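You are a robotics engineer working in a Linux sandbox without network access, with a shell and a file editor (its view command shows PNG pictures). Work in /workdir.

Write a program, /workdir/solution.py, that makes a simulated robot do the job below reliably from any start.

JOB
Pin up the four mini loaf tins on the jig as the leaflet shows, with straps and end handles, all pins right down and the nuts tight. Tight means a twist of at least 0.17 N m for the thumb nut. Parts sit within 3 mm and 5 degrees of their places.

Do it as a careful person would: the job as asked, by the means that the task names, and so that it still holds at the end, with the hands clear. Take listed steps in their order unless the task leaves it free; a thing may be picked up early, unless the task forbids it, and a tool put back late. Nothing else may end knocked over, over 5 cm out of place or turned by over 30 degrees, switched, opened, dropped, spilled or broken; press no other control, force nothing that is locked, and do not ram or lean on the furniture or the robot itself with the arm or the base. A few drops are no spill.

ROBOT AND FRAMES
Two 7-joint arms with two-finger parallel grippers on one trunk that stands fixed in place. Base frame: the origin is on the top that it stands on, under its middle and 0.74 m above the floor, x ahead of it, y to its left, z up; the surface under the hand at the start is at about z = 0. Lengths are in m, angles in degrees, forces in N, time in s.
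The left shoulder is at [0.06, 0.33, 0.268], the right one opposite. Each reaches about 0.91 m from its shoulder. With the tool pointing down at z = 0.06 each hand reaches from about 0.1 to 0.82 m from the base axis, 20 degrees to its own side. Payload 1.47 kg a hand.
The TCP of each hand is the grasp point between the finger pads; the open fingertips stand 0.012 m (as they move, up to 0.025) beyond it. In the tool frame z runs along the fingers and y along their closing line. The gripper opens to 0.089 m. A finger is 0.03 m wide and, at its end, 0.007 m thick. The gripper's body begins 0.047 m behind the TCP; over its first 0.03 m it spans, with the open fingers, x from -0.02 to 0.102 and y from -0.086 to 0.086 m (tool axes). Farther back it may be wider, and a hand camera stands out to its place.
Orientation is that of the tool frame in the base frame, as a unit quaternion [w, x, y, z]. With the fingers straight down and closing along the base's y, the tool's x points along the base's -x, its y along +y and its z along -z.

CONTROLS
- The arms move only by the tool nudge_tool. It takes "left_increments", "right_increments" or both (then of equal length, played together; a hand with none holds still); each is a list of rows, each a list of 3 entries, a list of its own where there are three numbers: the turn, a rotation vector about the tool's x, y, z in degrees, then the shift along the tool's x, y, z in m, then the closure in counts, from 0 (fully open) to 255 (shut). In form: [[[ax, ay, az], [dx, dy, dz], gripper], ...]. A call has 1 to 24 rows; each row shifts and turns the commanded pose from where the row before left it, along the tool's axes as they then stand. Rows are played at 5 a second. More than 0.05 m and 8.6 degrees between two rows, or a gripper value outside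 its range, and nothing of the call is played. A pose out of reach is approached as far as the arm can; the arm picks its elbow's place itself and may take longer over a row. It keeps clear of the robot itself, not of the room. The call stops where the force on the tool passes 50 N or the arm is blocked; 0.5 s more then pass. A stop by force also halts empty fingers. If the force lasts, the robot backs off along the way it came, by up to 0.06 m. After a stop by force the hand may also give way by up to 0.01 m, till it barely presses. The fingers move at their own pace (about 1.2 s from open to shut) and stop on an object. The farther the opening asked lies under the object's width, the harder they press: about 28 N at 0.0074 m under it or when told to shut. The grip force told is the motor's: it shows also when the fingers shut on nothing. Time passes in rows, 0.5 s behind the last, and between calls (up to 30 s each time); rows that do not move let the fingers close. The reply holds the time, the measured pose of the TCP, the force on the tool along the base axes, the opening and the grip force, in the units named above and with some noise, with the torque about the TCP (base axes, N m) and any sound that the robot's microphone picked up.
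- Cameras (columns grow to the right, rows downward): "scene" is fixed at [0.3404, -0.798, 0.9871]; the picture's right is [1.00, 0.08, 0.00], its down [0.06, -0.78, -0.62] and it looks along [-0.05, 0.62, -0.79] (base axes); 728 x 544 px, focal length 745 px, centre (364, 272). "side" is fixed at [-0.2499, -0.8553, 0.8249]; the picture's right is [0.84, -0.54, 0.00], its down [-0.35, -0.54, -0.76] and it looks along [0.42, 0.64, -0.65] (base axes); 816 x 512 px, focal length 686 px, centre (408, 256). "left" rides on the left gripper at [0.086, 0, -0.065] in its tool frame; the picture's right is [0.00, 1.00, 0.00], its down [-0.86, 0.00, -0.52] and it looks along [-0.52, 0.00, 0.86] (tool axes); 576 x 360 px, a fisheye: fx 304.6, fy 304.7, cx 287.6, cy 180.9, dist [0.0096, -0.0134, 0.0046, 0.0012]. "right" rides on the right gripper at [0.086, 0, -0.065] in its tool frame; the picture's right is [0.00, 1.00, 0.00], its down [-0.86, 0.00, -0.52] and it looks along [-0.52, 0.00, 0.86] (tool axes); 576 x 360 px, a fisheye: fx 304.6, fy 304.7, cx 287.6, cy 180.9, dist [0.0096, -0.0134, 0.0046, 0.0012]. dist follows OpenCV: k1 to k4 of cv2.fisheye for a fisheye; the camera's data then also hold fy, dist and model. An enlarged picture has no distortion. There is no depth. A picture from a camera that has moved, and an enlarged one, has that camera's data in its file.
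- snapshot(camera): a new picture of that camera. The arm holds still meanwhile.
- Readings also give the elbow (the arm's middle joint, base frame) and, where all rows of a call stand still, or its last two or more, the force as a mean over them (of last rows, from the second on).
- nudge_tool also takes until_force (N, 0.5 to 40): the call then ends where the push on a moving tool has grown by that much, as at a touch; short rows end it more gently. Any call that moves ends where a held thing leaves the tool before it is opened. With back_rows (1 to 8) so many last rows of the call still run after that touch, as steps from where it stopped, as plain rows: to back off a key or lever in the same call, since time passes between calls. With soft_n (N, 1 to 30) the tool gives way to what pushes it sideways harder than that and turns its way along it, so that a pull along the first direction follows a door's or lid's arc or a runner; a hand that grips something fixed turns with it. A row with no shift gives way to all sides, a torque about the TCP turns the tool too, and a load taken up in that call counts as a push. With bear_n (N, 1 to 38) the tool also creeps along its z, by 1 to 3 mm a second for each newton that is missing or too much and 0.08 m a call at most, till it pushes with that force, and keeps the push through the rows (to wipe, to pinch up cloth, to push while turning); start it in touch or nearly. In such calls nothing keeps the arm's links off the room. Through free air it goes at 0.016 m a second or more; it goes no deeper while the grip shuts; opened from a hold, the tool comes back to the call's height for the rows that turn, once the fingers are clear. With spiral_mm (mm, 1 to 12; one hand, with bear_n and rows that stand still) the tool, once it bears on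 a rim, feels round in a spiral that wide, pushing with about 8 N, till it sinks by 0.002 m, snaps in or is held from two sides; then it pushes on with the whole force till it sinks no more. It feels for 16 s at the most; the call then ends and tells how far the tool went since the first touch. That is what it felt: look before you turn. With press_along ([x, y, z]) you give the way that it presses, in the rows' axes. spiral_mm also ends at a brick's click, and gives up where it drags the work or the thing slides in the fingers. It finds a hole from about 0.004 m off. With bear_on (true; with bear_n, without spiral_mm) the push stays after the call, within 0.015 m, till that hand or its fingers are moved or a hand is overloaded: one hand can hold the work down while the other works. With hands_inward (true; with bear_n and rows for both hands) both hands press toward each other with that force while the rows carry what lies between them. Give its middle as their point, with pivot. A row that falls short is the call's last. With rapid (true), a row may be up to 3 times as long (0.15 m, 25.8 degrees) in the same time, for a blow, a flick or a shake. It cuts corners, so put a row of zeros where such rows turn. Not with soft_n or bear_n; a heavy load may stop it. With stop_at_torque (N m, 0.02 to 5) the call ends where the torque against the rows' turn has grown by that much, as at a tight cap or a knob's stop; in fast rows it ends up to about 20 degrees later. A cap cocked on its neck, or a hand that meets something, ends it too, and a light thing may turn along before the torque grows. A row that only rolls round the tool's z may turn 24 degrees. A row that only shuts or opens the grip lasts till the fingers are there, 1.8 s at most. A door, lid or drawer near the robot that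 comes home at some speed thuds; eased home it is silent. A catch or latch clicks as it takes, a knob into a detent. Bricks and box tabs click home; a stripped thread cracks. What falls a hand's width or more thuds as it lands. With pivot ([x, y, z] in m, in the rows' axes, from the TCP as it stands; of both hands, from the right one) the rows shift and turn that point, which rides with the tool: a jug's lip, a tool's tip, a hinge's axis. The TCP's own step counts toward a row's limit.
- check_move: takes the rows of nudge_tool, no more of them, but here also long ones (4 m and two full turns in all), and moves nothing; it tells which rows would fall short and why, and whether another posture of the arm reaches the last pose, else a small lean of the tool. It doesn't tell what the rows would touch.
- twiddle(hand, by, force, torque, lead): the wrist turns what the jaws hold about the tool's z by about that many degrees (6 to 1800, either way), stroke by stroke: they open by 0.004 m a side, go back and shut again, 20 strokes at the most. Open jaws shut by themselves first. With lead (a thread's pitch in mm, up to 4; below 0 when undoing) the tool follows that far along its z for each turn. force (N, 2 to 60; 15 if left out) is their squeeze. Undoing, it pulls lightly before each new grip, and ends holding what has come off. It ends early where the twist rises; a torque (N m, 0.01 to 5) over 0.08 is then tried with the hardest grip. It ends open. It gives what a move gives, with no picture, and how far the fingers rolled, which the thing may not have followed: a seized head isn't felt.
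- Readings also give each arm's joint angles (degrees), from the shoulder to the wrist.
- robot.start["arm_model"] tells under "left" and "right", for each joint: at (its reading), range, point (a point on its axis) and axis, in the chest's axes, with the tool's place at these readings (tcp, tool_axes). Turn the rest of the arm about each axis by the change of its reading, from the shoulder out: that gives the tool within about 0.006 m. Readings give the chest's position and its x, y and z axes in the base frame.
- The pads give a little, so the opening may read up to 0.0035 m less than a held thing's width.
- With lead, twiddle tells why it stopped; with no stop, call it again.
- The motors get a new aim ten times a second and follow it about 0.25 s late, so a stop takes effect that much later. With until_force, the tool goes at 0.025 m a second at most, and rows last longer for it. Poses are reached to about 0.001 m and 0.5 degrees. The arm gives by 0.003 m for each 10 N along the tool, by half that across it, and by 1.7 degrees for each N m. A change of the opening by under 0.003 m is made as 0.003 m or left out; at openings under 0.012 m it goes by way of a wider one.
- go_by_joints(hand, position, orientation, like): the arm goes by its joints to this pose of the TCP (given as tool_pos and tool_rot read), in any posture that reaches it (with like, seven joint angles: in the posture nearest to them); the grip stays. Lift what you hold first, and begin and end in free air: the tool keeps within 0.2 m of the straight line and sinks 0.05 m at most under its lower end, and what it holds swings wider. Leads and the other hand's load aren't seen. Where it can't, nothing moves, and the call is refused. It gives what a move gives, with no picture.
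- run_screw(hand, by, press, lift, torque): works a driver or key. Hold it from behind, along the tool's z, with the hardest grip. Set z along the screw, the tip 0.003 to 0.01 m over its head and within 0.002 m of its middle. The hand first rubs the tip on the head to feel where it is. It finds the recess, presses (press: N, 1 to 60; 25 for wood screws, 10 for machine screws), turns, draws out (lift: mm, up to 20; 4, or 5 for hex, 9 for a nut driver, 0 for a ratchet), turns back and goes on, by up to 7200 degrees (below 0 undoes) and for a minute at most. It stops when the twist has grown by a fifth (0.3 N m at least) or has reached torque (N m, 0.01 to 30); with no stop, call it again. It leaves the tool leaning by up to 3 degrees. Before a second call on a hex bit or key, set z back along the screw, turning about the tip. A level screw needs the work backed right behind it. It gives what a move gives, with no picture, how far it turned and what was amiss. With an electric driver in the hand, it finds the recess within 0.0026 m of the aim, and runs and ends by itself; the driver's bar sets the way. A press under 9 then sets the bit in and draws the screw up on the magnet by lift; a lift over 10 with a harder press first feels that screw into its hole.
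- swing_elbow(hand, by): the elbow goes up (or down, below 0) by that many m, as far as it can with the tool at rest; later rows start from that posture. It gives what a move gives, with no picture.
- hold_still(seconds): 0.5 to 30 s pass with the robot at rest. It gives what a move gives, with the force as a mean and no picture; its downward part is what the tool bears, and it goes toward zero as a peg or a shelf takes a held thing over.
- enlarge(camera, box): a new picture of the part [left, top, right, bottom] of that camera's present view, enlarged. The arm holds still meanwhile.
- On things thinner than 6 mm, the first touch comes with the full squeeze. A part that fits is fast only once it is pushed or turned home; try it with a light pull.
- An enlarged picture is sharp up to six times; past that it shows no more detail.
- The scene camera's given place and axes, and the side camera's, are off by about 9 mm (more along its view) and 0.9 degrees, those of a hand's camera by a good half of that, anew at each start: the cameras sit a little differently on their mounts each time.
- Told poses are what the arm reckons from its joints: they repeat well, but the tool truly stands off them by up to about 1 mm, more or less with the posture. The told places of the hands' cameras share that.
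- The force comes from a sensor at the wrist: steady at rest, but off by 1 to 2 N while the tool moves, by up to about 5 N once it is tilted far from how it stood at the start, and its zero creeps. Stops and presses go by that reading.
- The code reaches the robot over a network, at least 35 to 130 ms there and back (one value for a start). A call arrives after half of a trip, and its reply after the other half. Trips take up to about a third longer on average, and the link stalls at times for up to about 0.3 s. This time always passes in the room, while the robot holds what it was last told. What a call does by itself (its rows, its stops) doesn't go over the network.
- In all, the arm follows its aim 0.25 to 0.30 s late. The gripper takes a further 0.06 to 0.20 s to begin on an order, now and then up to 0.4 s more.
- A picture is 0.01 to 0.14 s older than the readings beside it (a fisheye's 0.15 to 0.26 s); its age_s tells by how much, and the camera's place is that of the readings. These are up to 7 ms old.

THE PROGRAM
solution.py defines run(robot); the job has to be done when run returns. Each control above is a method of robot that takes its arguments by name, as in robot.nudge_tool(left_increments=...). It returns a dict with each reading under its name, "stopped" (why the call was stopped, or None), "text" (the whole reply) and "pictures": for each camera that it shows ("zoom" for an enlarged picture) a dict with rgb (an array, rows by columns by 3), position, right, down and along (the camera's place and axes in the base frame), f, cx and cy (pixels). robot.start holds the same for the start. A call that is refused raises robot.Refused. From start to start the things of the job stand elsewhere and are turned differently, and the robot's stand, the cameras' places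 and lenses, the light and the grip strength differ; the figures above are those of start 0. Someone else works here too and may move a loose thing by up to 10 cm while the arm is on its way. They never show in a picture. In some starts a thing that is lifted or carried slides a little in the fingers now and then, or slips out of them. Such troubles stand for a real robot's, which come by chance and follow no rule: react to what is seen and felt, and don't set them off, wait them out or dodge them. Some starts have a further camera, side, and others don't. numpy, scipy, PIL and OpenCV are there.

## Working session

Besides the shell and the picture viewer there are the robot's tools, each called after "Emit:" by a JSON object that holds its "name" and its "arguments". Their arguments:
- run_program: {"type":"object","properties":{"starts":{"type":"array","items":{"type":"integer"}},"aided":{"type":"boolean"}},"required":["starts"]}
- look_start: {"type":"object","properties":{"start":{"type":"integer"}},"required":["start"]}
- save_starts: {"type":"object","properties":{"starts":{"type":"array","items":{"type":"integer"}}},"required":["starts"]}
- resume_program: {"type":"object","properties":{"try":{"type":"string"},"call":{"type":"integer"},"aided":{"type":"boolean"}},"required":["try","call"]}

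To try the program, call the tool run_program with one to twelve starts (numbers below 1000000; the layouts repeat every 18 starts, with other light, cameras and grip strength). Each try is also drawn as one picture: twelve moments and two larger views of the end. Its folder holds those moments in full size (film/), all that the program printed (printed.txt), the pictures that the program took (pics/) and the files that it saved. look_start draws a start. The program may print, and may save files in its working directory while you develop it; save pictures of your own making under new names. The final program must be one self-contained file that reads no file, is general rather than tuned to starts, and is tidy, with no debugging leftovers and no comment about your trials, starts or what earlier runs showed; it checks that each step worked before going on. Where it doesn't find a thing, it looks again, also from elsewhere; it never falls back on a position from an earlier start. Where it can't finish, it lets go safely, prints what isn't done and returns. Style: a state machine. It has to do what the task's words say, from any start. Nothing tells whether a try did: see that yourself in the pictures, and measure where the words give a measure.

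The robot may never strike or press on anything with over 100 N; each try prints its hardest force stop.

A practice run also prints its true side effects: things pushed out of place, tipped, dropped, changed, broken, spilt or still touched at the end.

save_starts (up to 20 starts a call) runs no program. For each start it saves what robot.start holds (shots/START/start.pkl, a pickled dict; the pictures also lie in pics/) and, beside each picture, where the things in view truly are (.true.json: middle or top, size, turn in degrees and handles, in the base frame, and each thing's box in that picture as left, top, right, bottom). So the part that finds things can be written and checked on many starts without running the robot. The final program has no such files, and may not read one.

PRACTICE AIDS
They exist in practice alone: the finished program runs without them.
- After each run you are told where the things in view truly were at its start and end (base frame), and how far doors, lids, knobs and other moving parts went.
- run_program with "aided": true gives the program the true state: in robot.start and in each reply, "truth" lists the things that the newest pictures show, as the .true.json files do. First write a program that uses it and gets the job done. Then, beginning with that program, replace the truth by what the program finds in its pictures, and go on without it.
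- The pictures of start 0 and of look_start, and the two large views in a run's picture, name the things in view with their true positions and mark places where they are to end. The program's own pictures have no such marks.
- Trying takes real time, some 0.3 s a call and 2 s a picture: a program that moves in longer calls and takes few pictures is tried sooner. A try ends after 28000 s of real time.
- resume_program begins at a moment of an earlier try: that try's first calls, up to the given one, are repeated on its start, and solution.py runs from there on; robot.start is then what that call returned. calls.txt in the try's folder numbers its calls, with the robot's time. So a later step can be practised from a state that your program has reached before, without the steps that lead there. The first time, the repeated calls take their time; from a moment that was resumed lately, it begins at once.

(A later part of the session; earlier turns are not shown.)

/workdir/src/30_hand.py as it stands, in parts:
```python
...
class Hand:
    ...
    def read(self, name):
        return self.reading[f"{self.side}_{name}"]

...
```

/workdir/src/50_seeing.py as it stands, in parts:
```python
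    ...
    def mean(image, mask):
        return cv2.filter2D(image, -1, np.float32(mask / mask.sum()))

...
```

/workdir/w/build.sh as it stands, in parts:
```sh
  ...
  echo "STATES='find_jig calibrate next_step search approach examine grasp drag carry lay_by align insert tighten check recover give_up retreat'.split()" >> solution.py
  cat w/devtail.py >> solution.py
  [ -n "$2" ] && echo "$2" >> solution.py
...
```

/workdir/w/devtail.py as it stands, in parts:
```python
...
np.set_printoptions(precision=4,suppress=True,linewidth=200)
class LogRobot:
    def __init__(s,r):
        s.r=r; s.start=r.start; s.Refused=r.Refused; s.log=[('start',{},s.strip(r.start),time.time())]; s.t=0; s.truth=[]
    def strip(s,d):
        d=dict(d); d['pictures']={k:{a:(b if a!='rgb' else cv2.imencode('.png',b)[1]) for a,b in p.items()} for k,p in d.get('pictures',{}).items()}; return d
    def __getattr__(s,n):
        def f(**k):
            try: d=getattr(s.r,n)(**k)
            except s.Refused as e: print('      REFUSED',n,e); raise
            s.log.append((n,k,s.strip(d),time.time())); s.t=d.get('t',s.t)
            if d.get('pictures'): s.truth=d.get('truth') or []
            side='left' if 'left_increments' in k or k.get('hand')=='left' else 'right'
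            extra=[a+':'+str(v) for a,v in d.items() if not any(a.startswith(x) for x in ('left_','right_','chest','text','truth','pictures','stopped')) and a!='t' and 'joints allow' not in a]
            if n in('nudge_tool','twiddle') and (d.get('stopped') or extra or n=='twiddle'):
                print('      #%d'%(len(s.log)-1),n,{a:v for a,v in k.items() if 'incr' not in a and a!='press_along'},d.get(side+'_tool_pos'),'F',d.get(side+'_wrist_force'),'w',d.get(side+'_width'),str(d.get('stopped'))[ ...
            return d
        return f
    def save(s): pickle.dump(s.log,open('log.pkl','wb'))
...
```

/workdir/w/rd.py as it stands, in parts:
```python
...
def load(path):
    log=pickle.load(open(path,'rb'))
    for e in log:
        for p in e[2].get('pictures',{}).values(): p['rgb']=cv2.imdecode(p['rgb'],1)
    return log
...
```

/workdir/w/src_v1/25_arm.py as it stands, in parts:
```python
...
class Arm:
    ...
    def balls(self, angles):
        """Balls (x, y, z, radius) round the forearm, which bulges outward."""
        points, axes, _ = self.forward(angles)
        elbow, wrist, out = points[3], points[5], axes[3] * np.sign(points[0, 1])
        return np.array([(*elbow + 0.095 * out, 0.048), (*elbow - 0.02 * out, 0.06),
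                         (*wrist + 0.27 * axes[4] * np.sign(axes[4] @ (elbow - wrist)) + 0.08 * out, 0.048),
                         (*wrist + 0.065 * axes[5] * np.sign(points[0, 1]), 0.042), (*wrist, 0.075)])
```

```bash
cd /workdir; sed -n '/======== 4/,$p' runs/015_start15/out.txt | cut -c1-220 | head -60; echo; sed -n '/======== 4/,$p' runs/015_start7/out.txt | cut -c1-220 | head -50
```

```text
 167.2 #111 next_step ======== 4 strap [-0.032  0.   ]
 167.2 #111 search 
      #115 spot (0.166 0.000 z14 l0 y90) (0.118 0.000 z14 l0 y90)
 171.3 #115 approach 
      #115 to_seat 4 errands [('l', 0.9), ('l', 1.1), ('l', 1.2)]
      #120 look 0.94 d [ 0.4 -0.4  0. ]  
 179.7 #121 grasp left part (0.118 0.000 z14 l0 y90) facing 90 lean -0 cost 0.92 -> seat 90 0 
 183.4 #123 recover !!!!!!!! the fingers did not close on the strap
 185.8 #125 search 
      #142 spot (0.091 -0.001 z0 l0 y90) (0.166 -0.000 z15 l0 y90)
 190.3 #142 approach 
      #142 to_seat 2 errands [('l', 1.1), ('l', 1.4)]
      #147 look 0.92 d [0.7 1.6 0. ] (0.166 0.001 z15 l0 y90) 
 205.3 #148 grasp left part (0.166 0.001 z15 l0 y90) facing 90 lean 0 cost 1.12 -> seat 90 0 
 208.9 #150 recover !!!!!!!! the fingers did not close on the strap
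 211.4 #152 search 
      #168 spot (0.091 -0.000 z0 l0 y90) (0.166 -0.000 z15 l0 y90)
 216.9 #168 approach 
      #168 to_seat 2 errands [('l', 1.4), ('l', 5.1)]
      #172 look 0.93 d [ 0.1 -0.5 -0. ] (0.166 -0.001 z15 l0 y90) 
 232.1 #173 grasp left part (0.166 -0.001 z15 l0 y90) facing 270 lean 0 cost 1.40 -> seat 270 0 
 236.5 #175 recover !!!!!!!! the fingers did not close on the strap
 239.0 #177 search 
      #195 spot (0.091 0.000 z0 l0 y90) (0.152 -0.000 z15 l0 y90)
 245.5 #195 approach 
      #195 to_seat 2 errands [('l', 1.1), ('l', 1.3)]
      #199 look 0.92 d [ 0.2  1.2 -0. ] (0.152 0.001 z15 l0 y90) 
 261.8 #200 grasp left part (0.152 0.001 z15 l0 y90) facing 90 lean 0 cost 1.07 -> seat 90 0 
 265.3 #202 recover !!!!!!!! the fingers did not close on the strap
 267.9 #204 search 
      #223 spot (0.091 -0.000 z0 l0 y90) (0.145 -0.000 z15 l0 y88)
 273.1 #223 approach 
      #223 to_seat 2 errands [('l', 1.3), ('l', 5.0)]
      #227 look 0.92 d [-0.1 -0.6 -0. ] (0.145 -0.001 z15 l0 y88) 
 290.1 #228 grasp left part (0.145 -0.001 z15 l0 y88) facing 268 lean 0 cost 1.32 -> seat 270 0 
 293.9 #230 recover !!!!!!!! the fingers did not close on the strap
 296.5 #232 search 
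      #253 spot (0.091 -0.000 z0 l0 y90) (0.128 0.000 z15 l0 y88)
 302.7 #253 approach 
      #253 to_seat 2 errands [('l', 1.0), ('l', 1.3)]
      #257 look 0.94 d [ 0.5  0.7 -0. ] (0.129 0.001 z15 l0 y88) 
 320.3 #258 grasp left part (0.129 0.001 z15 l0 y88) facing 88 lean 0 cost 0.96 -> seat 90 0 
 323.8 #260 recover !!!!!!!! the fingers did not close on the strap
 326.6 #262 search 
      #285 spot (0.117 -0.000 z15 l0 y83) (0.091 0.000 z0 l0 y90)
 331.9 #285 approach 
      #285 to_seat 2 errands [('l', 1.2), ('l', 4.9)]
      #289 look 0.92 d [-0.  -0.9 -0. ] (0.117 -0.001 z15 l0 y83) 
 352.0 #290 grasp left part (0.117 -0.001 z15 l0 y83) facing 263 lean 0 cost 1.23 -> seat 270 0 
 355.6 #292 recover !!!!!!!! the fingers did not close on the strap
 358.1 #294 search 
      #322 spot (0.117 -0.000 z15 l0 y83) (0.091 -0.001 z-0 l0 y90)
 366.6 #322 approach 
      #322 to_seat 2 errands [('l', 4.9), ('l', 5.2)]
      #327 look 0.83 d [ 0.4  1.4 -0. ] (0.117 0.001 z15 l0 y83) 
 387.3 #328 grasp left part (0.117 0.001 z15 l0 y83) facing 83 lean 0 cost 4.89 -> seat 90 0 
 390.8 #330 recover !!!!!!!! the fingers did not close on the strap
 393.4 #332 search 
      #359 spot (0.131 -0.002 z15 l0 y83) (0.091 0.000 z0 l0 y90)
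 399.6 #359 approach 

 150.1 #99 next_step ======== 4 strap [-0.032  0.   ]
 150.1 #99 search 
      #104 spot (0.166 0.001 z14 l0 y90) (0.119 0.001 z14 l0 y90)
 155.2 #104 approach 
      #104 to_seat 4 errands [('l', 0.9), ('l', 1.1), ('l', 1.2)]
      #108 look 0.92 d [-0.8 -0.3 -0. ]  
 162.6 #109 grasp left part (0.118 0.000 z14 l0 y90) facing 90 lean 0 cost 0.91 -> seat 90 0 
 166.4 #111 recover !!!!!!!! the fingers did not close on the strap
 169.1 #113 search 
      #133 spot (0.166 0.000 z15 l0 y90)
 173.5 #133 approach 
      #133 to_seat 2 errands [('l', 1.1), ('l', 1.4)]
      #137 look 0.89 d [-0.1 -0.1 -1.6] (0.166 0.000 z13 l0 y90) 
 188.8 #138 grasp left part (0.166 0.000 z13 l0 y90) facing 90 lean 0 cost 1.11 -> seat 90 0 
 193.5 #141 carry w 0.0200 f 25.9
      #144 in_grip 0.81 d [ 0.1 -0.8  0.2] [ 0.1  0.  -0. ] 
      #147 nudge_tool {'until_force': 4} [0.2689, 0.4507, 0.0848] F [-1.0, 0.2, 1.4] w 0.02 stopped in row 11 (left hand): the force on the tool changed by as much as was asked; the commanded pose now l 
 203.1 #148 check [0.2689, 0.4507, 0.0848]
      #150 look 0.70 d [ 0.9  0.3 -0. ]  
 204.7 #150 next_step ======== 5 strap [0.032 0.   ]
 204.7 #150 search 
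      #169 spot 
 209.1 #169 search 
      #185 spot 
 222.6 #185 search 
      #199 spot 
 235.1 #199 search 
      #212 spot 
 248.9 #212 search 
      #220 spot 
 261.4 #220 search 
      #238 spot 
 272.1 #238 search 
      #263 spot 
 290.5 #263 search 
      #283 spot 
 311.8 #283 search 
      #289 spot 
 330.3 #289 search 
      #298 spot 
 342.2 #298 search 
      #307 spot 
 357.4 #307 search 
      #326 spot 
 367.1 #326 search 
      #345 spot 
 382.2 #345 search 
      #357 spot 
 397.2 #357 search 
      #374 spot 
```

```bash
cd /workdir; sed -n '/======== 6/,$p' runs/015_start2/out.txt | cut -c1-220 | head -50; echo;  sed -n '/======== 3/,$p' runs/015_start1/out.txt | cut -c1-200 | awk '/no way/{k=$3 $4 $5; if(k==p){n++;next}; if(n)print "   x" n; n=0; p=k; print; next}{if(n)print "   x" n; n=0;p="";print}' | head -90
```

```text
 271.7 #239 next_step ======== 6 pin [-0.032 -0.117]
 271.7 #239 search 
      #243 spot (0.023 -0.255 z25 l0 y0) (-0.062 -0.256 z25 l0 y0) (-0.105 -0.255 z25 l0 y0) (-0.019 -0.300 z25 l0 y0) (-0.019 -0.255 z25 l0 y0) (-0.105 -0.300 z25 l0 y0) (0.024 -0.300 z25 l0 y0) (-0.062 -0.300 z25 l0 y0
 276.7 #243 approach 
      #243 to_seat 364 errands [('l', 0.6), ('l', 0.6), ('l', 0.6)]
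      #247 look 0.93 d [-0.2 -0.2 -0. ]  
 282.3 #248 grasp left part (-0.019 -0.256 z25 l0 y-225) facing -45 lean -0 cost 0.57 -> seat -45 0 
 286.6 #251 carry w 0.0135 f 28.0
      #254 in_grip 0.00 d [ 0.4 -0.4 -0.8] [-0.6 -0.4 -0. ] 
 290.5 #254 recover !!!!!!!! the pin was not made out between the fingers
 292.6 #256 carry w 0.0135 f 27.9
      #259 in_grip 0.00 d [ 0.6 -0.5 -1. ] [-0.5 -0.5  0. ] 
 294.4 #259 recover !!!!!!!! the pin was not made out between the fingers
 296.5 #261 carry w 0.0135 f 27.7
      #264 in_grip 0.00 d [ 0.7 -0.5 -1. ] [-0.6 -0.5  0. ] 
 298.3 #264 recover !!!!!!!! the pin was not made out between the fingers
 300.4 #266 carry w 0.0135 f 27.9
 303.3 #268 lay_by 
      #269 nudge_tool {'until_force': 3} [0.2822, -0.2062, 0.0554] F [-0.6, 0.3, 0.4] w 0.0135 stopped in row 14 (left hand): the force on the tool changed by as much as was asked; the commanded pose now l 
 307.9 #270 recover !!!!!!!! the pin had to be gripped afresh
 309.1 #271 search 
      #285 spot (-0.020 -0.300 z25 l0 y0) (0.023 -0.255 z25 l0 y0) (-0.105 -0.300 z25 l0 y0) (0.023 -0.300 z25 l0 y0) (-0.019 -0.255 z25 l0 y0) (-0.105 -0.255 z25 l0 y0) (-0.063 -0.300 z25 l0 y0) (-0.063 -0.255 z25 l0 y0
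 313.5 #285 approach 
      #285 to_seat 364 errands [('l', 0.6), ('l', 0.6), ('l', 0.6)]
      #289 look 0.92 d [-0.1 -0.6 -0. ] (-0.019 -0.256 z25 l0 y-225) 
 326.5 #290 grasp left part (-0.019 -0.256 z25 l0 y-225) facing -45 lean -0 cost 0.57 -> seat -45 -0 
 331.0 #293 carry w 0.0135 f 28.1
      #296 in_grip 0.00 d [ 0.7 -0.2 -1. ] [-0.5  0.  -0. ] 
 335.0 #296 recover !!!!!!!! the pin was not made out between the fingers
 337.1 #298 carry w 0.0135 f 27.5
      #301 in_grip 0.00 d [ 0.6 -0.2 -0.9] [-0.5 -0.1 -0. ] 
 338.9 #301 recover !!!!!!!! the pin was not made out between the fingers
 341.0 #303 carry w 0.0135 f 27.6
      #306 in_grip 0.00 d [ 0.7 -0.2 -1. ] [-0.5  0.   0. ] 
 342.7 #306 recover !!!!!!!! the pin was not made out between the fingers
 344.9 #308 carry w 0.0135 f 28.3
 347.8 #310 lay_by 
      #311 nudge_tool {'until_force': 3} [0.2824, -0.2065, 0.0556] F [-0.3, 0.5, 0.2] w 0.0135 stopped in row 14 (left hand): the force on the tool changed by as much as was asked; the commanded pose now l 
 352.4 #312 recover !!!!!!!! the pin had to be gripped afresh
 353.7 #313 search 
      #326 spot (-0.020 -0.300 z25 l0 y0) (-0.105 -0.300 z25 l0 y0) (0.023 -0.255 z25 l0 y0) (-0.018 -0.256 z25 l0 y0) (0.023 -0.300 z25 l0 y0) (-0.105 -0.255 z25 l0 y0) (-0.062 -0.255 z25 l0 y0) (-0.062 -0.300 z25 l0 y0
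 358.0 #326 approach 
      #326 to_seat 364 errands [('l', 0.6), ('l', 0.6), ('l', 0.6)]
      #330 look 0.91 d [-0.2 -0.3  0. ] (-0.019 -0.256 z25 l0 y-225) 
 371.0 #331 grasp left part (-0.019 -0.256 z25 l0 y-225) facing -45 lean 0 cost 0.57 -> seat -45 -0 
 375.3 #334 carry w 0.0135 f 28.3
      #337 in_grip 0.00 d [ 1.   0.  -0.7] [-0.8 -0.5  0. ] 
 379.3 #337 recover !!!!!!!! the pin was not made out between the fingers
 381.4 #339 carry w 0.0135 f 27.7
      #342 in_grip 0.00 d [ 1.   0.  -0.7] [-0.9 -0.2  0. ] 

 166.0 #102 next_step ======== 3 tin [0.    0.117]
 166.0 #102 search 
      #106 spot 
 170.8 #106 search 
      #113 spot (-0.206 0.186 z-0 l0 y8)
 184.2 #113 approach 
      #113 to_seat 56 errands [('r', 2.2), ('r', 2.4), ('r', 2.6)]
         no way (arm) way_in r [0.09 0.24 0.05] f8 l0
   x14
         no way (room) way_in r [0.11 0.24 0.05] f8 l-30
         no way (arm) way_in r [0.08 0.23 0.05] f8 l-15
   x11
         no way (room) way_in l [0.1  0.24 0.05] f8 l-15
   x27
      #150 to_lay_by 56 errands [('r', 1.3), ('r', 1.5), ('r', 1.8)]
         no way (arm) way_in r [0.09 0.24 0.05] f8 l0
   x13
         no way (room) way_in r [0.11 0.24 0.05] f8 l-30
         no way (arm) way_in r [0.06 0.23 0.05] f8 l15
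   x12
         no way (room) way_in l [0.11 0.24 0.05] f188 l30
   x27
 209.2 #181 drag 
      #181 drags 432 errands [('r', 1.0), ('r', 1.0), ('r', 1.0)]
         no way (arm) way_in r [0.09 0.25 0.07] f90 l-0
   x39
         no way (room) way_in l [0.09 0.25 0.07] f-60 l-20
   x39
 221.9 #225 search 
         no way (room) travel l [0.21 0.48 0.26] f12 l0
      #229 spot 
 229.8 #229 search 
         no way (room) travel l [0.44 0.47 0.27] f20 l15
      #232 spot 
 234.9 #232 search 
      #235 spot 
 239.5 #235 search 
      #238 spot (-0.204 0.181 z-0 l0 y8)
 243.2 #238 approach 
      #238 to_seat 56 errands [('r', 2.1), ('r', 2.3), ('r', 2.5)]
         no way (arm) way_in r [0.1  0.23 0.05] f8 l0
   x17
         no way (room) way_in r [0.11 0.23 0.05] f8 l-30
         no way (arm) way_in r [0.07 0.23 0.05] f188 l-15
   x8
         no way (room) way_in l [0.1  0.23 0.05] f8 l-15
   x27
      #277 to_lay_by 56 errands [('r', 1.2), ('r', 1.4), ('r', 1.7)]
         no way (arm) way_in r [0.1  0.23 0.05] f8 l0
   x19
         no way (room) way_in r [0.11 0.23 0.05] f8 l-30
         no way (arm) way_in r [0.11 0.23 0.05] f8 l30
   x6
         no way (room) way_in l [0.11 0.23 0.05] f188 l30
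   x27
 267.6 #308 drag 
      #308 drags 432 errands [('r', 1.0), ('r', 1.0), ('r', 1.0)]
         no way (arm) way_in r [0.09 0.24 0.07] f90 l0
   x39
         no way (room) way_in l [0.09 0.24 0.07] f-60 l-20
   x39
 281.1 #352 search 
      #355 spot 
 286.8 #355 search 
      #358 spot 
 289.9 #358 search 
      #361 spot 
 293.3 #361 search 
      #366 spot 
 302.1 #366 search 
         no way (arm) travel r [0.35 0.31 0.26] f-66 l0
   x7
         no way (room) travel l [0.33 0.37 0.27] f233 l15
      #395 spot (-0.205 0.189 z-0 l0 y9)
 313.3 #395 approach 
      #395 to_seat 56 errands [('r', 2.2), ('r', 2.4), ('r', 2.6)]
         no way (arm) way_in r [0.1  0.24 0.05] f9 l0
   x16
         no way (room) way_in r [0.11 0.24 0.05] f9 l-30
         no way (arm) way_in r [0.11 0.24 0.05] f189 l-15
   x9
         no way (room) way_in l [0.1  0.24 0.05] f9 l-15
   x27
      #434 to_lay_by 56 errands [('r', 1.3), ('r', 1.5), ('r', 1.8)]
         no way (arm) way_in r [0.1  0.24 0.05] f9 l0
   x17
         no way (room) way_in r [0.11 0.24 0.05] f9 l-30
         no way (arm) way_in r [0.06 0.23 0.05] f189 l-15
   x8
         no way (room) way_in l [0.11 0.24 0.05] f189 l30
```

```bash
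cd /workdir; python3 - <<'EOF'
p='w/devtail.py'; s=open(p).read()
s=s.replace("        def f(**k):\n","        def f(**k):\n            if time.time()-s.log[0][3]>BUDGET or len(s.log)>CALLS: raise RuntimeError('!!!! out of practice time')\n")
s=s.replace("class LogRobot:","BUDGET=2700; CALLS=2200\nclass LogRobot:")
open(p,'w').write(s)
EOF
cat > w/t17.py <<'EOF'
exec(open('/workdir/w/lib.py').read())
from collections import defaultdict
for r in ('015_start1','015_start12','015_start7'):
    L=pickle.load(open('/workdir/runs/%s/log.pkl'%r,'rb'))
    T=defaultdict(list)
    for a,b in zip(L,L[1:]): T[b[0]].append(b[3]-a[3])
    print(r,'total %.0f'%(L[-1][3]-L[0][3]),{k:(len(v),round(np.mean(v),2)) for k,v in T.items()})
    if r=='015_start1':
        arm=Arm(L[0][2],'left')
        for i in (3879,6825):
            d=L[i][2]; print(d['left_tool_pos'],d['left_elbow'],d['left_joint angles']); print(arm.balls(np.array(d['left_joint angles'])))
        for i in list(range(114,120))+[182,183]: print(i,L[i][0],L[i][2].get('text','')[:420])
    if r=='015_start12':
        for i,e in enumerate(L):
            if e[2].get('stopped') and '50' in e[2]['stopped']: print(i,e[2]['stopped'][:150])
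EOF
python3 w/t17.py; grep -n "forearm" -B6 runs/015_start1/out.txt | cut -c1-160 | head -20; grep "!!!!" runs/015_start12/out.txt | cut -c1-150 | head -30
```

```text
015_start1 total 11180 {'swing_elbow': (343, np.float64(1.0)), 'nudge_tool': (469, np.float64(2.52)), 'snapshot': (90, np.float64(1.84)), 'check_move': (4491, np.float64(1.32)), 'enlarge': (1465, np.float64(2.42))}
[0.2979, 0.1919, 0.1695] [-0.054, 0.4751, 0.5009] [-134.9, 47.5, 156.0, 165.7, -8.6, 51.1, 30.5]
[[-0.0115  0.5549  0.4727  0.048 ]
 [-0.0636  0.4584  0.5072  0.06  ]
 [ 0.0757  0.5017  0.5053  0.048 ]
 [ 0.2586  0.3417  0.3862  0.042 ]
 [ 0.2239  0.2879  0.3975  0.075 ]]
[0.2992, 0.1905, 0.1632] [-0.048, 0.476, 0.5039] [-133.8, 46.4, 154.1, 166.1, -9.0, 49.5, 30.3]
[[-0.0059  0.5553  0.4741  0.048 ]
 [-0.0566  0.4587  0.5104  0.06  ]
 [ 0.0824  0.5022  0.5035  0.048 ]
 [ 0.2613  0.3424  0.3781  0.042 ]
 [ 0.2269  0.2886  0.3903  0.075 ]]
114 check_move right hand would fall short: row 1, 2, 3, 4 (row 1: the arm would meet the other arm; short by 0.003 m and 0.0 degrees; no clear posture reaches the last pose from here)
115 check_move right hand would fall short: row 2, 3, 4, 5, 6 (row 2: the arm would meet the other arm; short by 0.032 m and 43.0 degrees; no clear posture reaches the last pose from here)
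116 check_move right hand would fall short: row 2, 3, 4 (row 2: the arm would meet the other arm; short by 0.038 m and 6.0 degrees; no clear posture reaches the last pose from here)
117 check_move right hand would fall short: row 1, 2, 3, 4 (row 1: the arm would meet the other arm; short by 0.036 m and 5.0 degrees; no clear posture reaches the last pose from here)
118 check_move right hand would fall short: row 2, 3, 4 (row 2: the arm would meet the other arm; short by 0.057 m and 7.0 degrees; no clear posture reaches the last pose from here)
119 check_move right hand would fall short: row 3, 4, 5, 6, 7 (row 3: the arm would meet the other arm; short by 0.025 m and 28.0 degrees; no clear posture reaches the last pose from here)
182 nudge_tool t: 214.1
left_tool_pos: [0.3802, 0.2999, 0.5998]
left_tool_rot: [0.001, 1.0, 0.002, -0.002]
left_wrist_force: [0.1, 0.1, 0.3]
left_moment: [-0.03, 0.01, 0.0]
left_width: 0.0888
left_grip_force: 0.1
left_joint angles: [18.5, -2.5, -12.2, 51.3, -0.6, 131.4, 6.2]
left_elbow: [0.1, 0.3278, 0.563]
right_tool_pos: [0.3107, -0.5696, 0.4204]
right_tool_rot: [0.001, 0.925, -0.381, -0.001]
right_wrist_force: [-0.1, 0.0, 0.3]
r
183 swing_elbow t: 215.2
left_tool_pos: [0.3803, 0.2998, 0.5998]
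left_tool_rot: [0.0, 1.0, 0.002, -0.002]
left_wrist_force: [0.1, 0.1, 0.2]
left_moment: [-0.02, 0.02, 0.0]
left_width: 0.0888
left_grip_force: 0.1
left_joint angles: [18.5, -2.5, -12.1, 51.3, -0.6, 131.4, 6.2]
left_elbow: [0.1, 0.3278, 0.563]
right_tool_pos: [0.3106, -0.5696, 0.4203]
right_tool_rot: [0.001, 0.925, -0.381, -0.001]
right_wrist_force: [-0.1, 0.0, 0.1]
rig
015_start12 total 2986 {'nudge_tool': (277, np.float64(2.39)), 'snapshot': (46, np.float64(2.05)), 'swing_elbow': (39, np.float64(2.17)), 'check_move': (252, np.float64(1.16)), 'enlarge': (661, np.float64(2.8))}
120 stopped in row 1 (left hand): the force on the tool passed its limit at 50 N (the readings are from after the stop); the commanded pose is now the mea
129 stopped in row 11 (left hand): the force on the tool passed its limit at 50 N (the readings are from after the stop); the commanded pose is now the me
015_start7 total 1680 {'nudge_tool': (129, np.float64(2.9)), 'snapshot': (36, np.float64(2.04)), 'swing_elbow': (24, np.float64(2.3)), 'check_move': (61, np.float64(0.9)), 'enlarge': (340, np.float64(3.3))}
1363- 681.4 #1101 search 
1364-      #1125 spot (-0.202 0.184 z-0 l0 y8) (0.003 0.115 z13 l15 y-2)
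1365- 686.3 #1125 approach 
1366-      #1125 to_seat 116 errands [('l', -2.9), ('r', -2.9), ('r', -2.6)]
1367-      #1130 look 0.41 d [ 1.  25.4  1. ] (0.006 0.119 z15 l15 y1) 
1368- 703.3 #1130 recover !!!!!!!! the tin was no longer where it had been seen
1369:      #1131 nudge_tool {} [0.2987, 0.1924, 0.17] F [-0.1, -0.2, 0.4] w 0.068 stopped in row 3 (left hand): the arm was blocked (forearm on something outsid
1370: 706.3 #1131 recover !!!!!!!! the left arm did not get there (stopped in row 3 (left hand): the arm was blocked (forearm on something outside); the command
--
5041-      #3649 spot (-0.203 0.185 z-0 l0 y8) (0.003 0.115 z13 l15 y-2)
5042-1767.4 #3649 approach 
5043-      #3649 to_seat 116 errands [('l', -2.9), ('r', -2.9), ('r', -2.6)]
5044-      #3652 nudge_tool {} [0.3008, 0.1835, 0.1332] F [-0.1, -0.4, 0.4] w 0.068 None ['hardest press of base, trunk or arm so far:67 N', 'stops so far:1']
5045-      #3654 look 0.39 d [ 3.4 32.   6.1] (0.005 0.119 z13 l25 y4) 
5046-1783.0 #3654 recover !!!!!!!! the tin was no longer where it had been seen
5047:      #3655 nudge_tool {} [0.2989, 0.1938, 0.1672] F [-0.2, -0.3, 0.3] w 0.068 stopped in row 3 (left hand): the arm was blocked (forearm on something outs
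5048:1786.6 #3655 recover !!!!!!!! the left arm did not get there (stopped in row 3 (left hand): the arm was blocked (forearm on something outside); the command
--
5052-      #3679 spot (-0.203 0.185 z-0 l0 y8) (0.003 0.115 z13 l15 y-2)
5053-1791.1 #3679 approach 
  41.8 #24 recover !!!!!!!! the left camera did not make out the formers' holes
  73.1 #46 recover !!!!!!!! the left camera did not make out the formers' holes
 186.4 #120 recover !!!!!!!! the left arm did not get there (stopped in row 1 (left hand): the force on the tool passed its limit at 50 N (the reading
 200.6 #129 recover !!!!!!!! the left arm did not get there (stopped in row 11 (left hand): the force on the tool passed its limit at 50 N (the readin
 246.3 #163 recover !!!!!!!! the fingers did not close on the tin
 284.8 #190 recover !!!!!!!! the tin was not made out between the fingers
 288.8 #195 recover !!!!!!!! the tin was not made out between the fingers
 292.8 #200 recover !!!!!!!! the tin was not made out between the fingers
 296.9 #204 recover !!!!!!!! the left arm did not get there (stopped in row 6 (left hand): the held thing left the tool; the commanded pose is now the
 330.0 #245 recover !!!!!!!! the tin was no longer where it had been seen
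 382.5 #310 recover !!!!!!!! the tin was no longer where it had been seen
 457.3 #404 recover !!!!!!!! the tin was no longer where it had been seen
 485.0 #436 recover !!!!!!!! the tin was no longer where it had been seen
 515.0 #466 recover !!!!!!!! the tin was no longer where it had been seen
 706.0 #792 recover !!!!!!!! the tin was no longer where it had been seen
 739.6 #839 recover !!!!!!!! the left arm did not get there (out of reach)
 745.2 #841 recover !!!!!!!! row 12 steps farther than a row can; nothing moved
1004.2 #1121 recover !!!!!!!! the pin was not made out between the fingers
1008.0 #1126 recover !!!!!!!! the pin was not made out between the fingers
1011.9 #1131 recover !!!!!!!! the pin was not made out between the fingers
1021.3 #1137 recover !!!!!!!! the pin had to be gripped afresh
1049.2 #1164 recover !!!!!!!! the pin was not made out between the fingers
1053.0 #1169 recover !!!!!!!! the pin was not made out between the fingers
1056.8 #1174 recover !!!!!!!! the pin was not made out between the fingers
1065.3 #1180 recover !!!!!!!! the pin had to be gripped afresh
1092.4 #1206 recover !!!!!!!! the pin was not made out between the fingers
1096.3 #1211 recover !!!!!!!! the pin was not made out between the fingers
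1100.1 #1216 recover !!!!!!!! the pin was not made out between the fingers
1109.7 #1222 recover !!!!!!!! the pin had to be gripped afresh
1141.2 #1256 recover !!!!!!!! the pin was not made out between the fingers
```

```bash
cd /workdir; sq(){ awk '/no way/{k=$3 $4 $5; if(k==p){n++;next}; if(n)print "   x" n; n=0; p=k; print; next}{if(n)print "   x" n; n=0;p="";print}'; }; cut -c1-230 runs/015_start12/out.txt | sq | head -120
```

```text
   0.0 #0 find_jig 
  13.4 #5 calibrate 
  41.8 #24 recover !!!!!!!! the left camera did not make out the formers' holes
  41.8 #24 find_jig 
  45.4 #27 calibrate 
  73.1 #46 recover !!!!!!!! the left camera did not make out the formers' holes
  73.1 #46 find_jig 
  81.1 #51 calibrate 
      #70 calibrate_hand ('left', array([0.2999, 0.2499, 0.0007]), np.float64(0.06))
 107.6 #70 next_step ======== 0 tin [ 0.    -0.117]
 107.6 #70 search 
      #73 spot (0.010 0.287 z-0 l0 y-195) (-0.010 0.470 z-0 l0 y13) (-0.137 0.254 z-0 l0 y-209)
 111.5 #73 approach 
      #73 to_seat 70 errands [('l', 1.9), ('l', 2.1), ('l', 2.4)]
      #77 look 0.95 d [-0.4 -0.7  0. ]  
 116.8 #78 grasp left part (0.010 0.287 z0 l0 y-195) facing -15 lean -0 cost 1.86 -> seat 0 0 
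 122.9 #81 carry w 0.0500 f 25.6
      #85 in_grip 0.96 d [-0.5  0.1  0.7] [-0.1  0.2 -0.2] 
      #88 nudge_tool {'until_force': 4} [0.3004, 0.1323, 0.0632] F [0.2, 0.1, 0.2] w 0.05 stopped in row 19 (left hand): the force on the tool changed by as much as was asked; the commanded pose now l 
 137.8 #89 check [0.3003, 0.1325, 0.0631]
      #91 look 0.97 d [-0.1 -0.7 -0. ]  
 139.7 #91 next_step ======== 1 tin [ 0.    -0.039]
 139.7 #91 approach 
      #91 to_seat 40 errands [('l', 2.7), ('l', 2.9), ('l', 3.0)]
      #95 look 0.94 d [-0.4 -0.2 -0. ]  
 146.8 #96 grasp left part (-0.138 0.254 z-0 l0 y-209) facing 151 lean 0 cost 2.72 -> seat 0 0 
 152.9 #99 carry w 0.0500 f 26.2
      #103 in_grip 0.96 d [0.3 0.4 0.7] [-0.5 -0.2 -0.2] 
      #106 nudge_tool {'until_force': 4} [0.2993, 0.2111, 0.0636] F [-0.3, 0.3, 1.2] w 0.05 stopped in row 19 (left hand): the force on the tool changed by as much as was asked; the commanded pose now l 
 170.1 #107 check [0.2993, 0.211, 0.0635]
      #109 look 0.97 d [-0.5  0.3 -0. ]  
 171.9 #109 next_step ======== 2 tin [0.    0.039]
 171.9 #109 approach 
      #109 to_seat 16 errands [('l', 2.8), ('l', 3.1), ('l', 3.3)]
         no way (room) way_in l [0.29 0.72 0.05] f13 l-0
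         no way (arm) <genexpr> l [0.31 0.29 0.07] f0 l-15
         no way (room) <genexpr> l [0.31 0.29 0.07] f0 l-15
   x5
         no way (arm) <genexpr> l [0.3  0.29 0.06] f0 l0
      #119 look 0.91 d [-0.7 -1.  -0. ]  
      #120 nudge_tool {} [0.2912, 0.7213, 0.1075] F [0.0, -0.5, -0.3] w 0.0681 stopped in row 1 (left hand): the force on the tool passed its limit at 50 N (the readings are from after the  ['stops so far:1, the hardest at 50 N']
 186.4 #120 recover !!!!!!!! the left arm did not get there (stopped in row 1 (left hand): the force on the tool passed its limit at 50 N (the readings are from after the stop); the commanded pose is now the measured one)
      #121 nudge_tool {} [0.2908, 0.7209, 0.1489] F [-0.1, -1.3, 0.5] w 0.0681 None ['stops so far:1, the hardest at 50 N']
 187.7 #121 search 
      #122 nudge_tool {} [0.291, 0.715, 0.1431] F [1.1, -10.0, -5.6] w 0.0866 None ['stops so far:1, the hardest at 50 N']
      #124 nudge_tool {} [0.375, 0.6093, 0.2642] F [0.0, 0.0, 0.1] w 0.0888 None ['stops so far:1, the hardest at 50 N']
      #125 nudge_tool {} [0.375, 0.6093, 0.2645] F [-0.1, 0.1, 0.0] w 0.0888 None ['stops so far:1, the hardest at 50 N']
      #126 spot (-0.011 0.469 z-0 l0 y12)
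 195.7 #126 approach 
      #126 to_seat 16 errands [('l', 2.7), ('l', 3.0), ('l', 3.2)]
      #129 nudge_tool {} [0.2895, 0.7207, 0.1327] F [-0.2, -0.4, -0.1] w 0.0681 stopped in row 11 (left hand): the force on the tool passed its limit at 50 N (the readings are from after the ['stops so far:2, the hardest at 50 N']
 200.6 #129 recover !!!!!!!! the left arm did not get there (stopped in row 11 (left hand): the force on the tool passed its limit at 50 N (the readings are from after the stop); the commanded pose is now the measured one)
      #130 nudge_tool {} [0.2899, 0.7203, 0.1729] F [0.1, 0.0, -0.2] w 0.0681 None ['stops so far:2, the hardest at 50 N']
 201.8 #130 search 
      #131 nudge_tool {} [0.2904, 0.7144, 0.1675] F [0.2, -10.9, -6.2] w 0.0866 None ['stops so far:2, the hardest at 50 N']
      #133 nudge_tool {} [0.1729, 0.5003, 0.2645] F [0.1, 0.2, -0.1] w 0.0888 None ['stops so far:2, the hardest at 50 N']
      #134 spot (-0.212 0.385 z0 l0 y47)
 205.6 #134 approach 
      #134 to_seat 40 errands [('l', 1.9), ('l', 2.2), ('l', 2.5)]
      #137 nudge_tool {} [0.0874, 0.635, 0.1168] F [0.0, 0.0, 0.1] w 0.0681 None ['stops so far:2, the hardest at 50 N']
         no way (arm) <genexpr> l [0.3  0.29 0.06] f0 l0
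      #140 look 0.91 d [-0.9  0.2  0. ]  
      #141 nudge_tool {} [0.0862, 0.6353, 0.0888] F [0.0, -0.1, 0.0] w 0.0681 None ['stops so far:2, the hardest at 50 N']
 211.6 #141 grasp left part (-0.213 0.385 z0 l0 y47) facing 47 lean -0 cost 1.91 -> seat 0 0 
      #142 nudge_tool {'until_force': 5} [0.0866, 0.6353, 0.0461] F [0.2, -0.1, 0.1] w 0.0681 None ['stops so far:2, the hardest at 50 N']
      #143 nudge_tool {} [0.0866, 0.6354, 0.0463] F [0.0, -0.2, 0.3] w 0.05 None ['stops so far:2, the hardest at 50 N']
      #144 nudge_tool {} [0.0862, 0.6349, 0.0961] F [0.0, 0.1, -0.7] w 0.05 None ['stops so far:2, the hardest at 50 N']
 217.7 #144 carry w 0.0500 f 26.3
         no way (arm) carry l [0.3  0.29 0.11] f-0 l0
      #147 nudge_tool {} [0.4464, 0.2896, 0.1426] F [0.1, -0.1, -0.7] w 0.05 None ['stops so far:2, the hardest at 50 N']
      #148 nudge_tool {} [0.3002, 0.29, 0.114] F [0.1, 0.0, -0.7] w 0.05 None ['stops so far:2, the hardest at 50 N']
      #149 in_grip 0.94 d [0.7 0.2 0.6] [-0.3 -0.3  0. ] 
      #150 nudge_tool {} [0.2993, 0.2891, 0.1124] F [0.2, 0.0, -0.5] w 0.05 None ['stops so far:2, the hardest at 50 N']
      #151 nudge_tool {} [0.2998, 0.2887, 0.1091] F [0.1, -0.1, -0.6] w 0.05 None ['stops so far:2, the hardest at 50 N']
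      #152 nudge_tool {'until_force': 4} [0.3003, 0.2891, 0.0646] F [0.0, 0.0, 0.4] w 0.0496 stopped in row 19 (left hand): the force on the tool changed by as much as was asked; the commanded pose now l ['stops so far:2, the hard
      #153 nudge_tool {} [0.3003, 0.2891, 0.0646] F [0.2, 0.0, -0.1] w 0.0629 None ['stops so far:2, the hardest at 50 N']
 233.5 #153 check [0.3003, 0.2891, 0.0646]
      #154 nudge_tool {} [0.2998, 0.289, 0.1348] F [-0.1, 0.0, -0.2] w 0.0629 None ['stops so far:2, the hardest at 50 N']
      #155 look 0.95 d [-0.2 -0.1 -0. ]  
 235.3 #155 next_step ======== 3 tin [0.    0.117]
 235.3 #155 approach 
      #155 to_seat 16 errands [('l', 2.4), ('l', 2.8), ('l', 2.9)]
      #157 nudge_tool {} [0.2882, 0.7197, 0.116] F [0.1, -0.1, -0.1] w 0.0677 None ['stops so far:2, the hardest at 50 N']
         no way (arm) <genexpr> l [0.3  0.37 0.06] f0 l0
      #160 look 0.89 d [0.1 0.6 0. ]  
      #161 nudge_tool {} [0.2885, 0.7197, 0.0882] F [0.1, -0.3, -0.1] w 0.0681 None ['stops so far:2, the hardest at 50 N']
 242.1 #161 grasp left part (-0.010 0.470 z0 l0 y12) facing 12 lean -0 cost 2.37 -> seat 0 0 
      #162 nudge_tool {'until_force': 5} [0.289, 0.7201, 0.0456] F [0.0, 0.0, 0.0] w 0.0677 None ['stops so far:2, the hardest at 50 N']
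      #163 nudge_tool {} [0.2886, 0.7202, 0.0456] F [-0.1, 0.1, 0.1] w 0.0 None ['stops so far:2, the hardest at 50 N']
 246.3 #163 recover !!!!!!!! the fingers did not close on the tin
      #164 nudge_tool {} [0.2886, 0.7202, 0.0455] F [0.2, 0.0, 0.0] w 0.0684 None ['stops so far:2, the hardest at 50 N']
      #165 nudge_tool {} [0.2884, 0.7193, 0.0853] F [0.0, -0.1, -0.3] w 0.0684 None ['stops so far:2, the hardest at 50 N']
 249.4 #165 search 
      #167 nudge_tool {} [0.2885, 0.7146, 0.0816] F [0.7, -7.2, -3.8] w 0.0869 None ['stops so far:2, the hardest at 50 N']
 252.0 #167 search 
      #169 nudge_tool {} [0.2028, 0.7006, 0.2647] F [0.0, -0.1, 0.1] w 0.0884 None ['stops so far:2, the hardest at 50 N']
      #177 spot (-0.096 0.482 z0 l0 y19)
 254.9 #177 approach 
      #177 to_seat 10 errands [('l', 3.5), ('l', 3.6), ('l', 3.8)]
      #179 nudge_tool {} [0.1562, 0.716, 0.2802] F [0.0, -0.3, -0.1] w 0.0684 None ['stops so far:2, the hardest at 50 N']
      #180 nudge_tool {} [0.1569, 0.7161, 0.1145] F [0.1, -0.1, -0.2] w 0.0684 None ['stops so far:2, the hardest at 50 N']
      #182 look 0.96 d [ 0.1  0.4 -0. ] (-0.096 0.482 z-0 l0 y19) 
      #183 nudge_tool {} [0.1639, 0.7192, 0.088] F [0.1, 0.0, 0.1] w 0.0684 None ['stops so far:2, the hardest at 50 N']
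 269.0 #183 grasp left part (-0.096 0.482 z-0 l0 y19) facing 199 lean -15 cost 3.53 -> seat 0 -15 
      #184 nudge_tool {'until_force': 5} [0.1748, 0.7228, 0.0475] F [0.0, -0.3, -0.1] w 0.0684 None ['stops so far:2, the hardest at 50 N']
      #185 nudge_tool {} [0.1747, 0.7226, 0.0474] F [0.0, -0.3, 0.2] w 0.0503 None ['stops so far:2, the hardest at 50 N']
      #186 nudge_tool {} [0.1738, 0.7222, 0.0977] F [-0.1, -0.1, -0.7] w 0.0503 None ['stops so far:2, the hardest at 50 N']
 275.0 #186 carry w 0.0503 f 26.0
      #188 nudge_tool {} [0.1798, 0.547, 0.098] F [-0.2, 0.1, -0.6] w 0.0503 None ['stops so far:2, the hardest at 50 N']
      #189 nudge_tool {} [0.3313, 0.3675, 0.1148] F [0.5, -1.7, -0.4] w 0.0481 None ['stops so far:2, the hardest at 50 N']
      #190 in_grip 0.27 d [-0.9 -0.1 -4.4] [ 0.1  5.5 -0.3] 
 284.8 #190 recover !!!!!!!! the tin was not made out between the fingers
      #191 nudge_tool {} [0.3309, 0.3675, 0.1147] F [0.5, -1.8, -0.5] w 0.0481 None ['stops so far:2, the hardest at 50 N']
      #192 nudge_tool {} [0.3307, 0.368, 0.1294] F [-0.1, 0.3, -0.8] w 0.0481 None ['stops so far:2, the hardest at 50 N']
 287.0 #192 carry w 0.0481 f 25.6
      #194 nudge_tool {} [0.3306, 0.3665, 0.1145] F [-0.1, 0.1, -0.7] w 0.0481 None ['stops so far:2, the hardest at 50 N']
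      #195 in_grip 0.27 d [-0.9 -0.1 -4.4] [ 0.1  5.5 -0.3] 
 288.8 #195 recover !!!!!!!! the tin was not made out between the fingers
      #196 nudge_tool {} [0.3307, 0.3665, 0.1145] F [0.0, 0.2, -0.7] w 0.0481 None ['stops so far:2, the hardest at 50 N']
      #197 nudge_tool {} [0.3305, 0.367, 0.129] F [0.0, 0.1, -0.9] w 0.0481 None ['stops so far:2, the hardest at 50 N']
```

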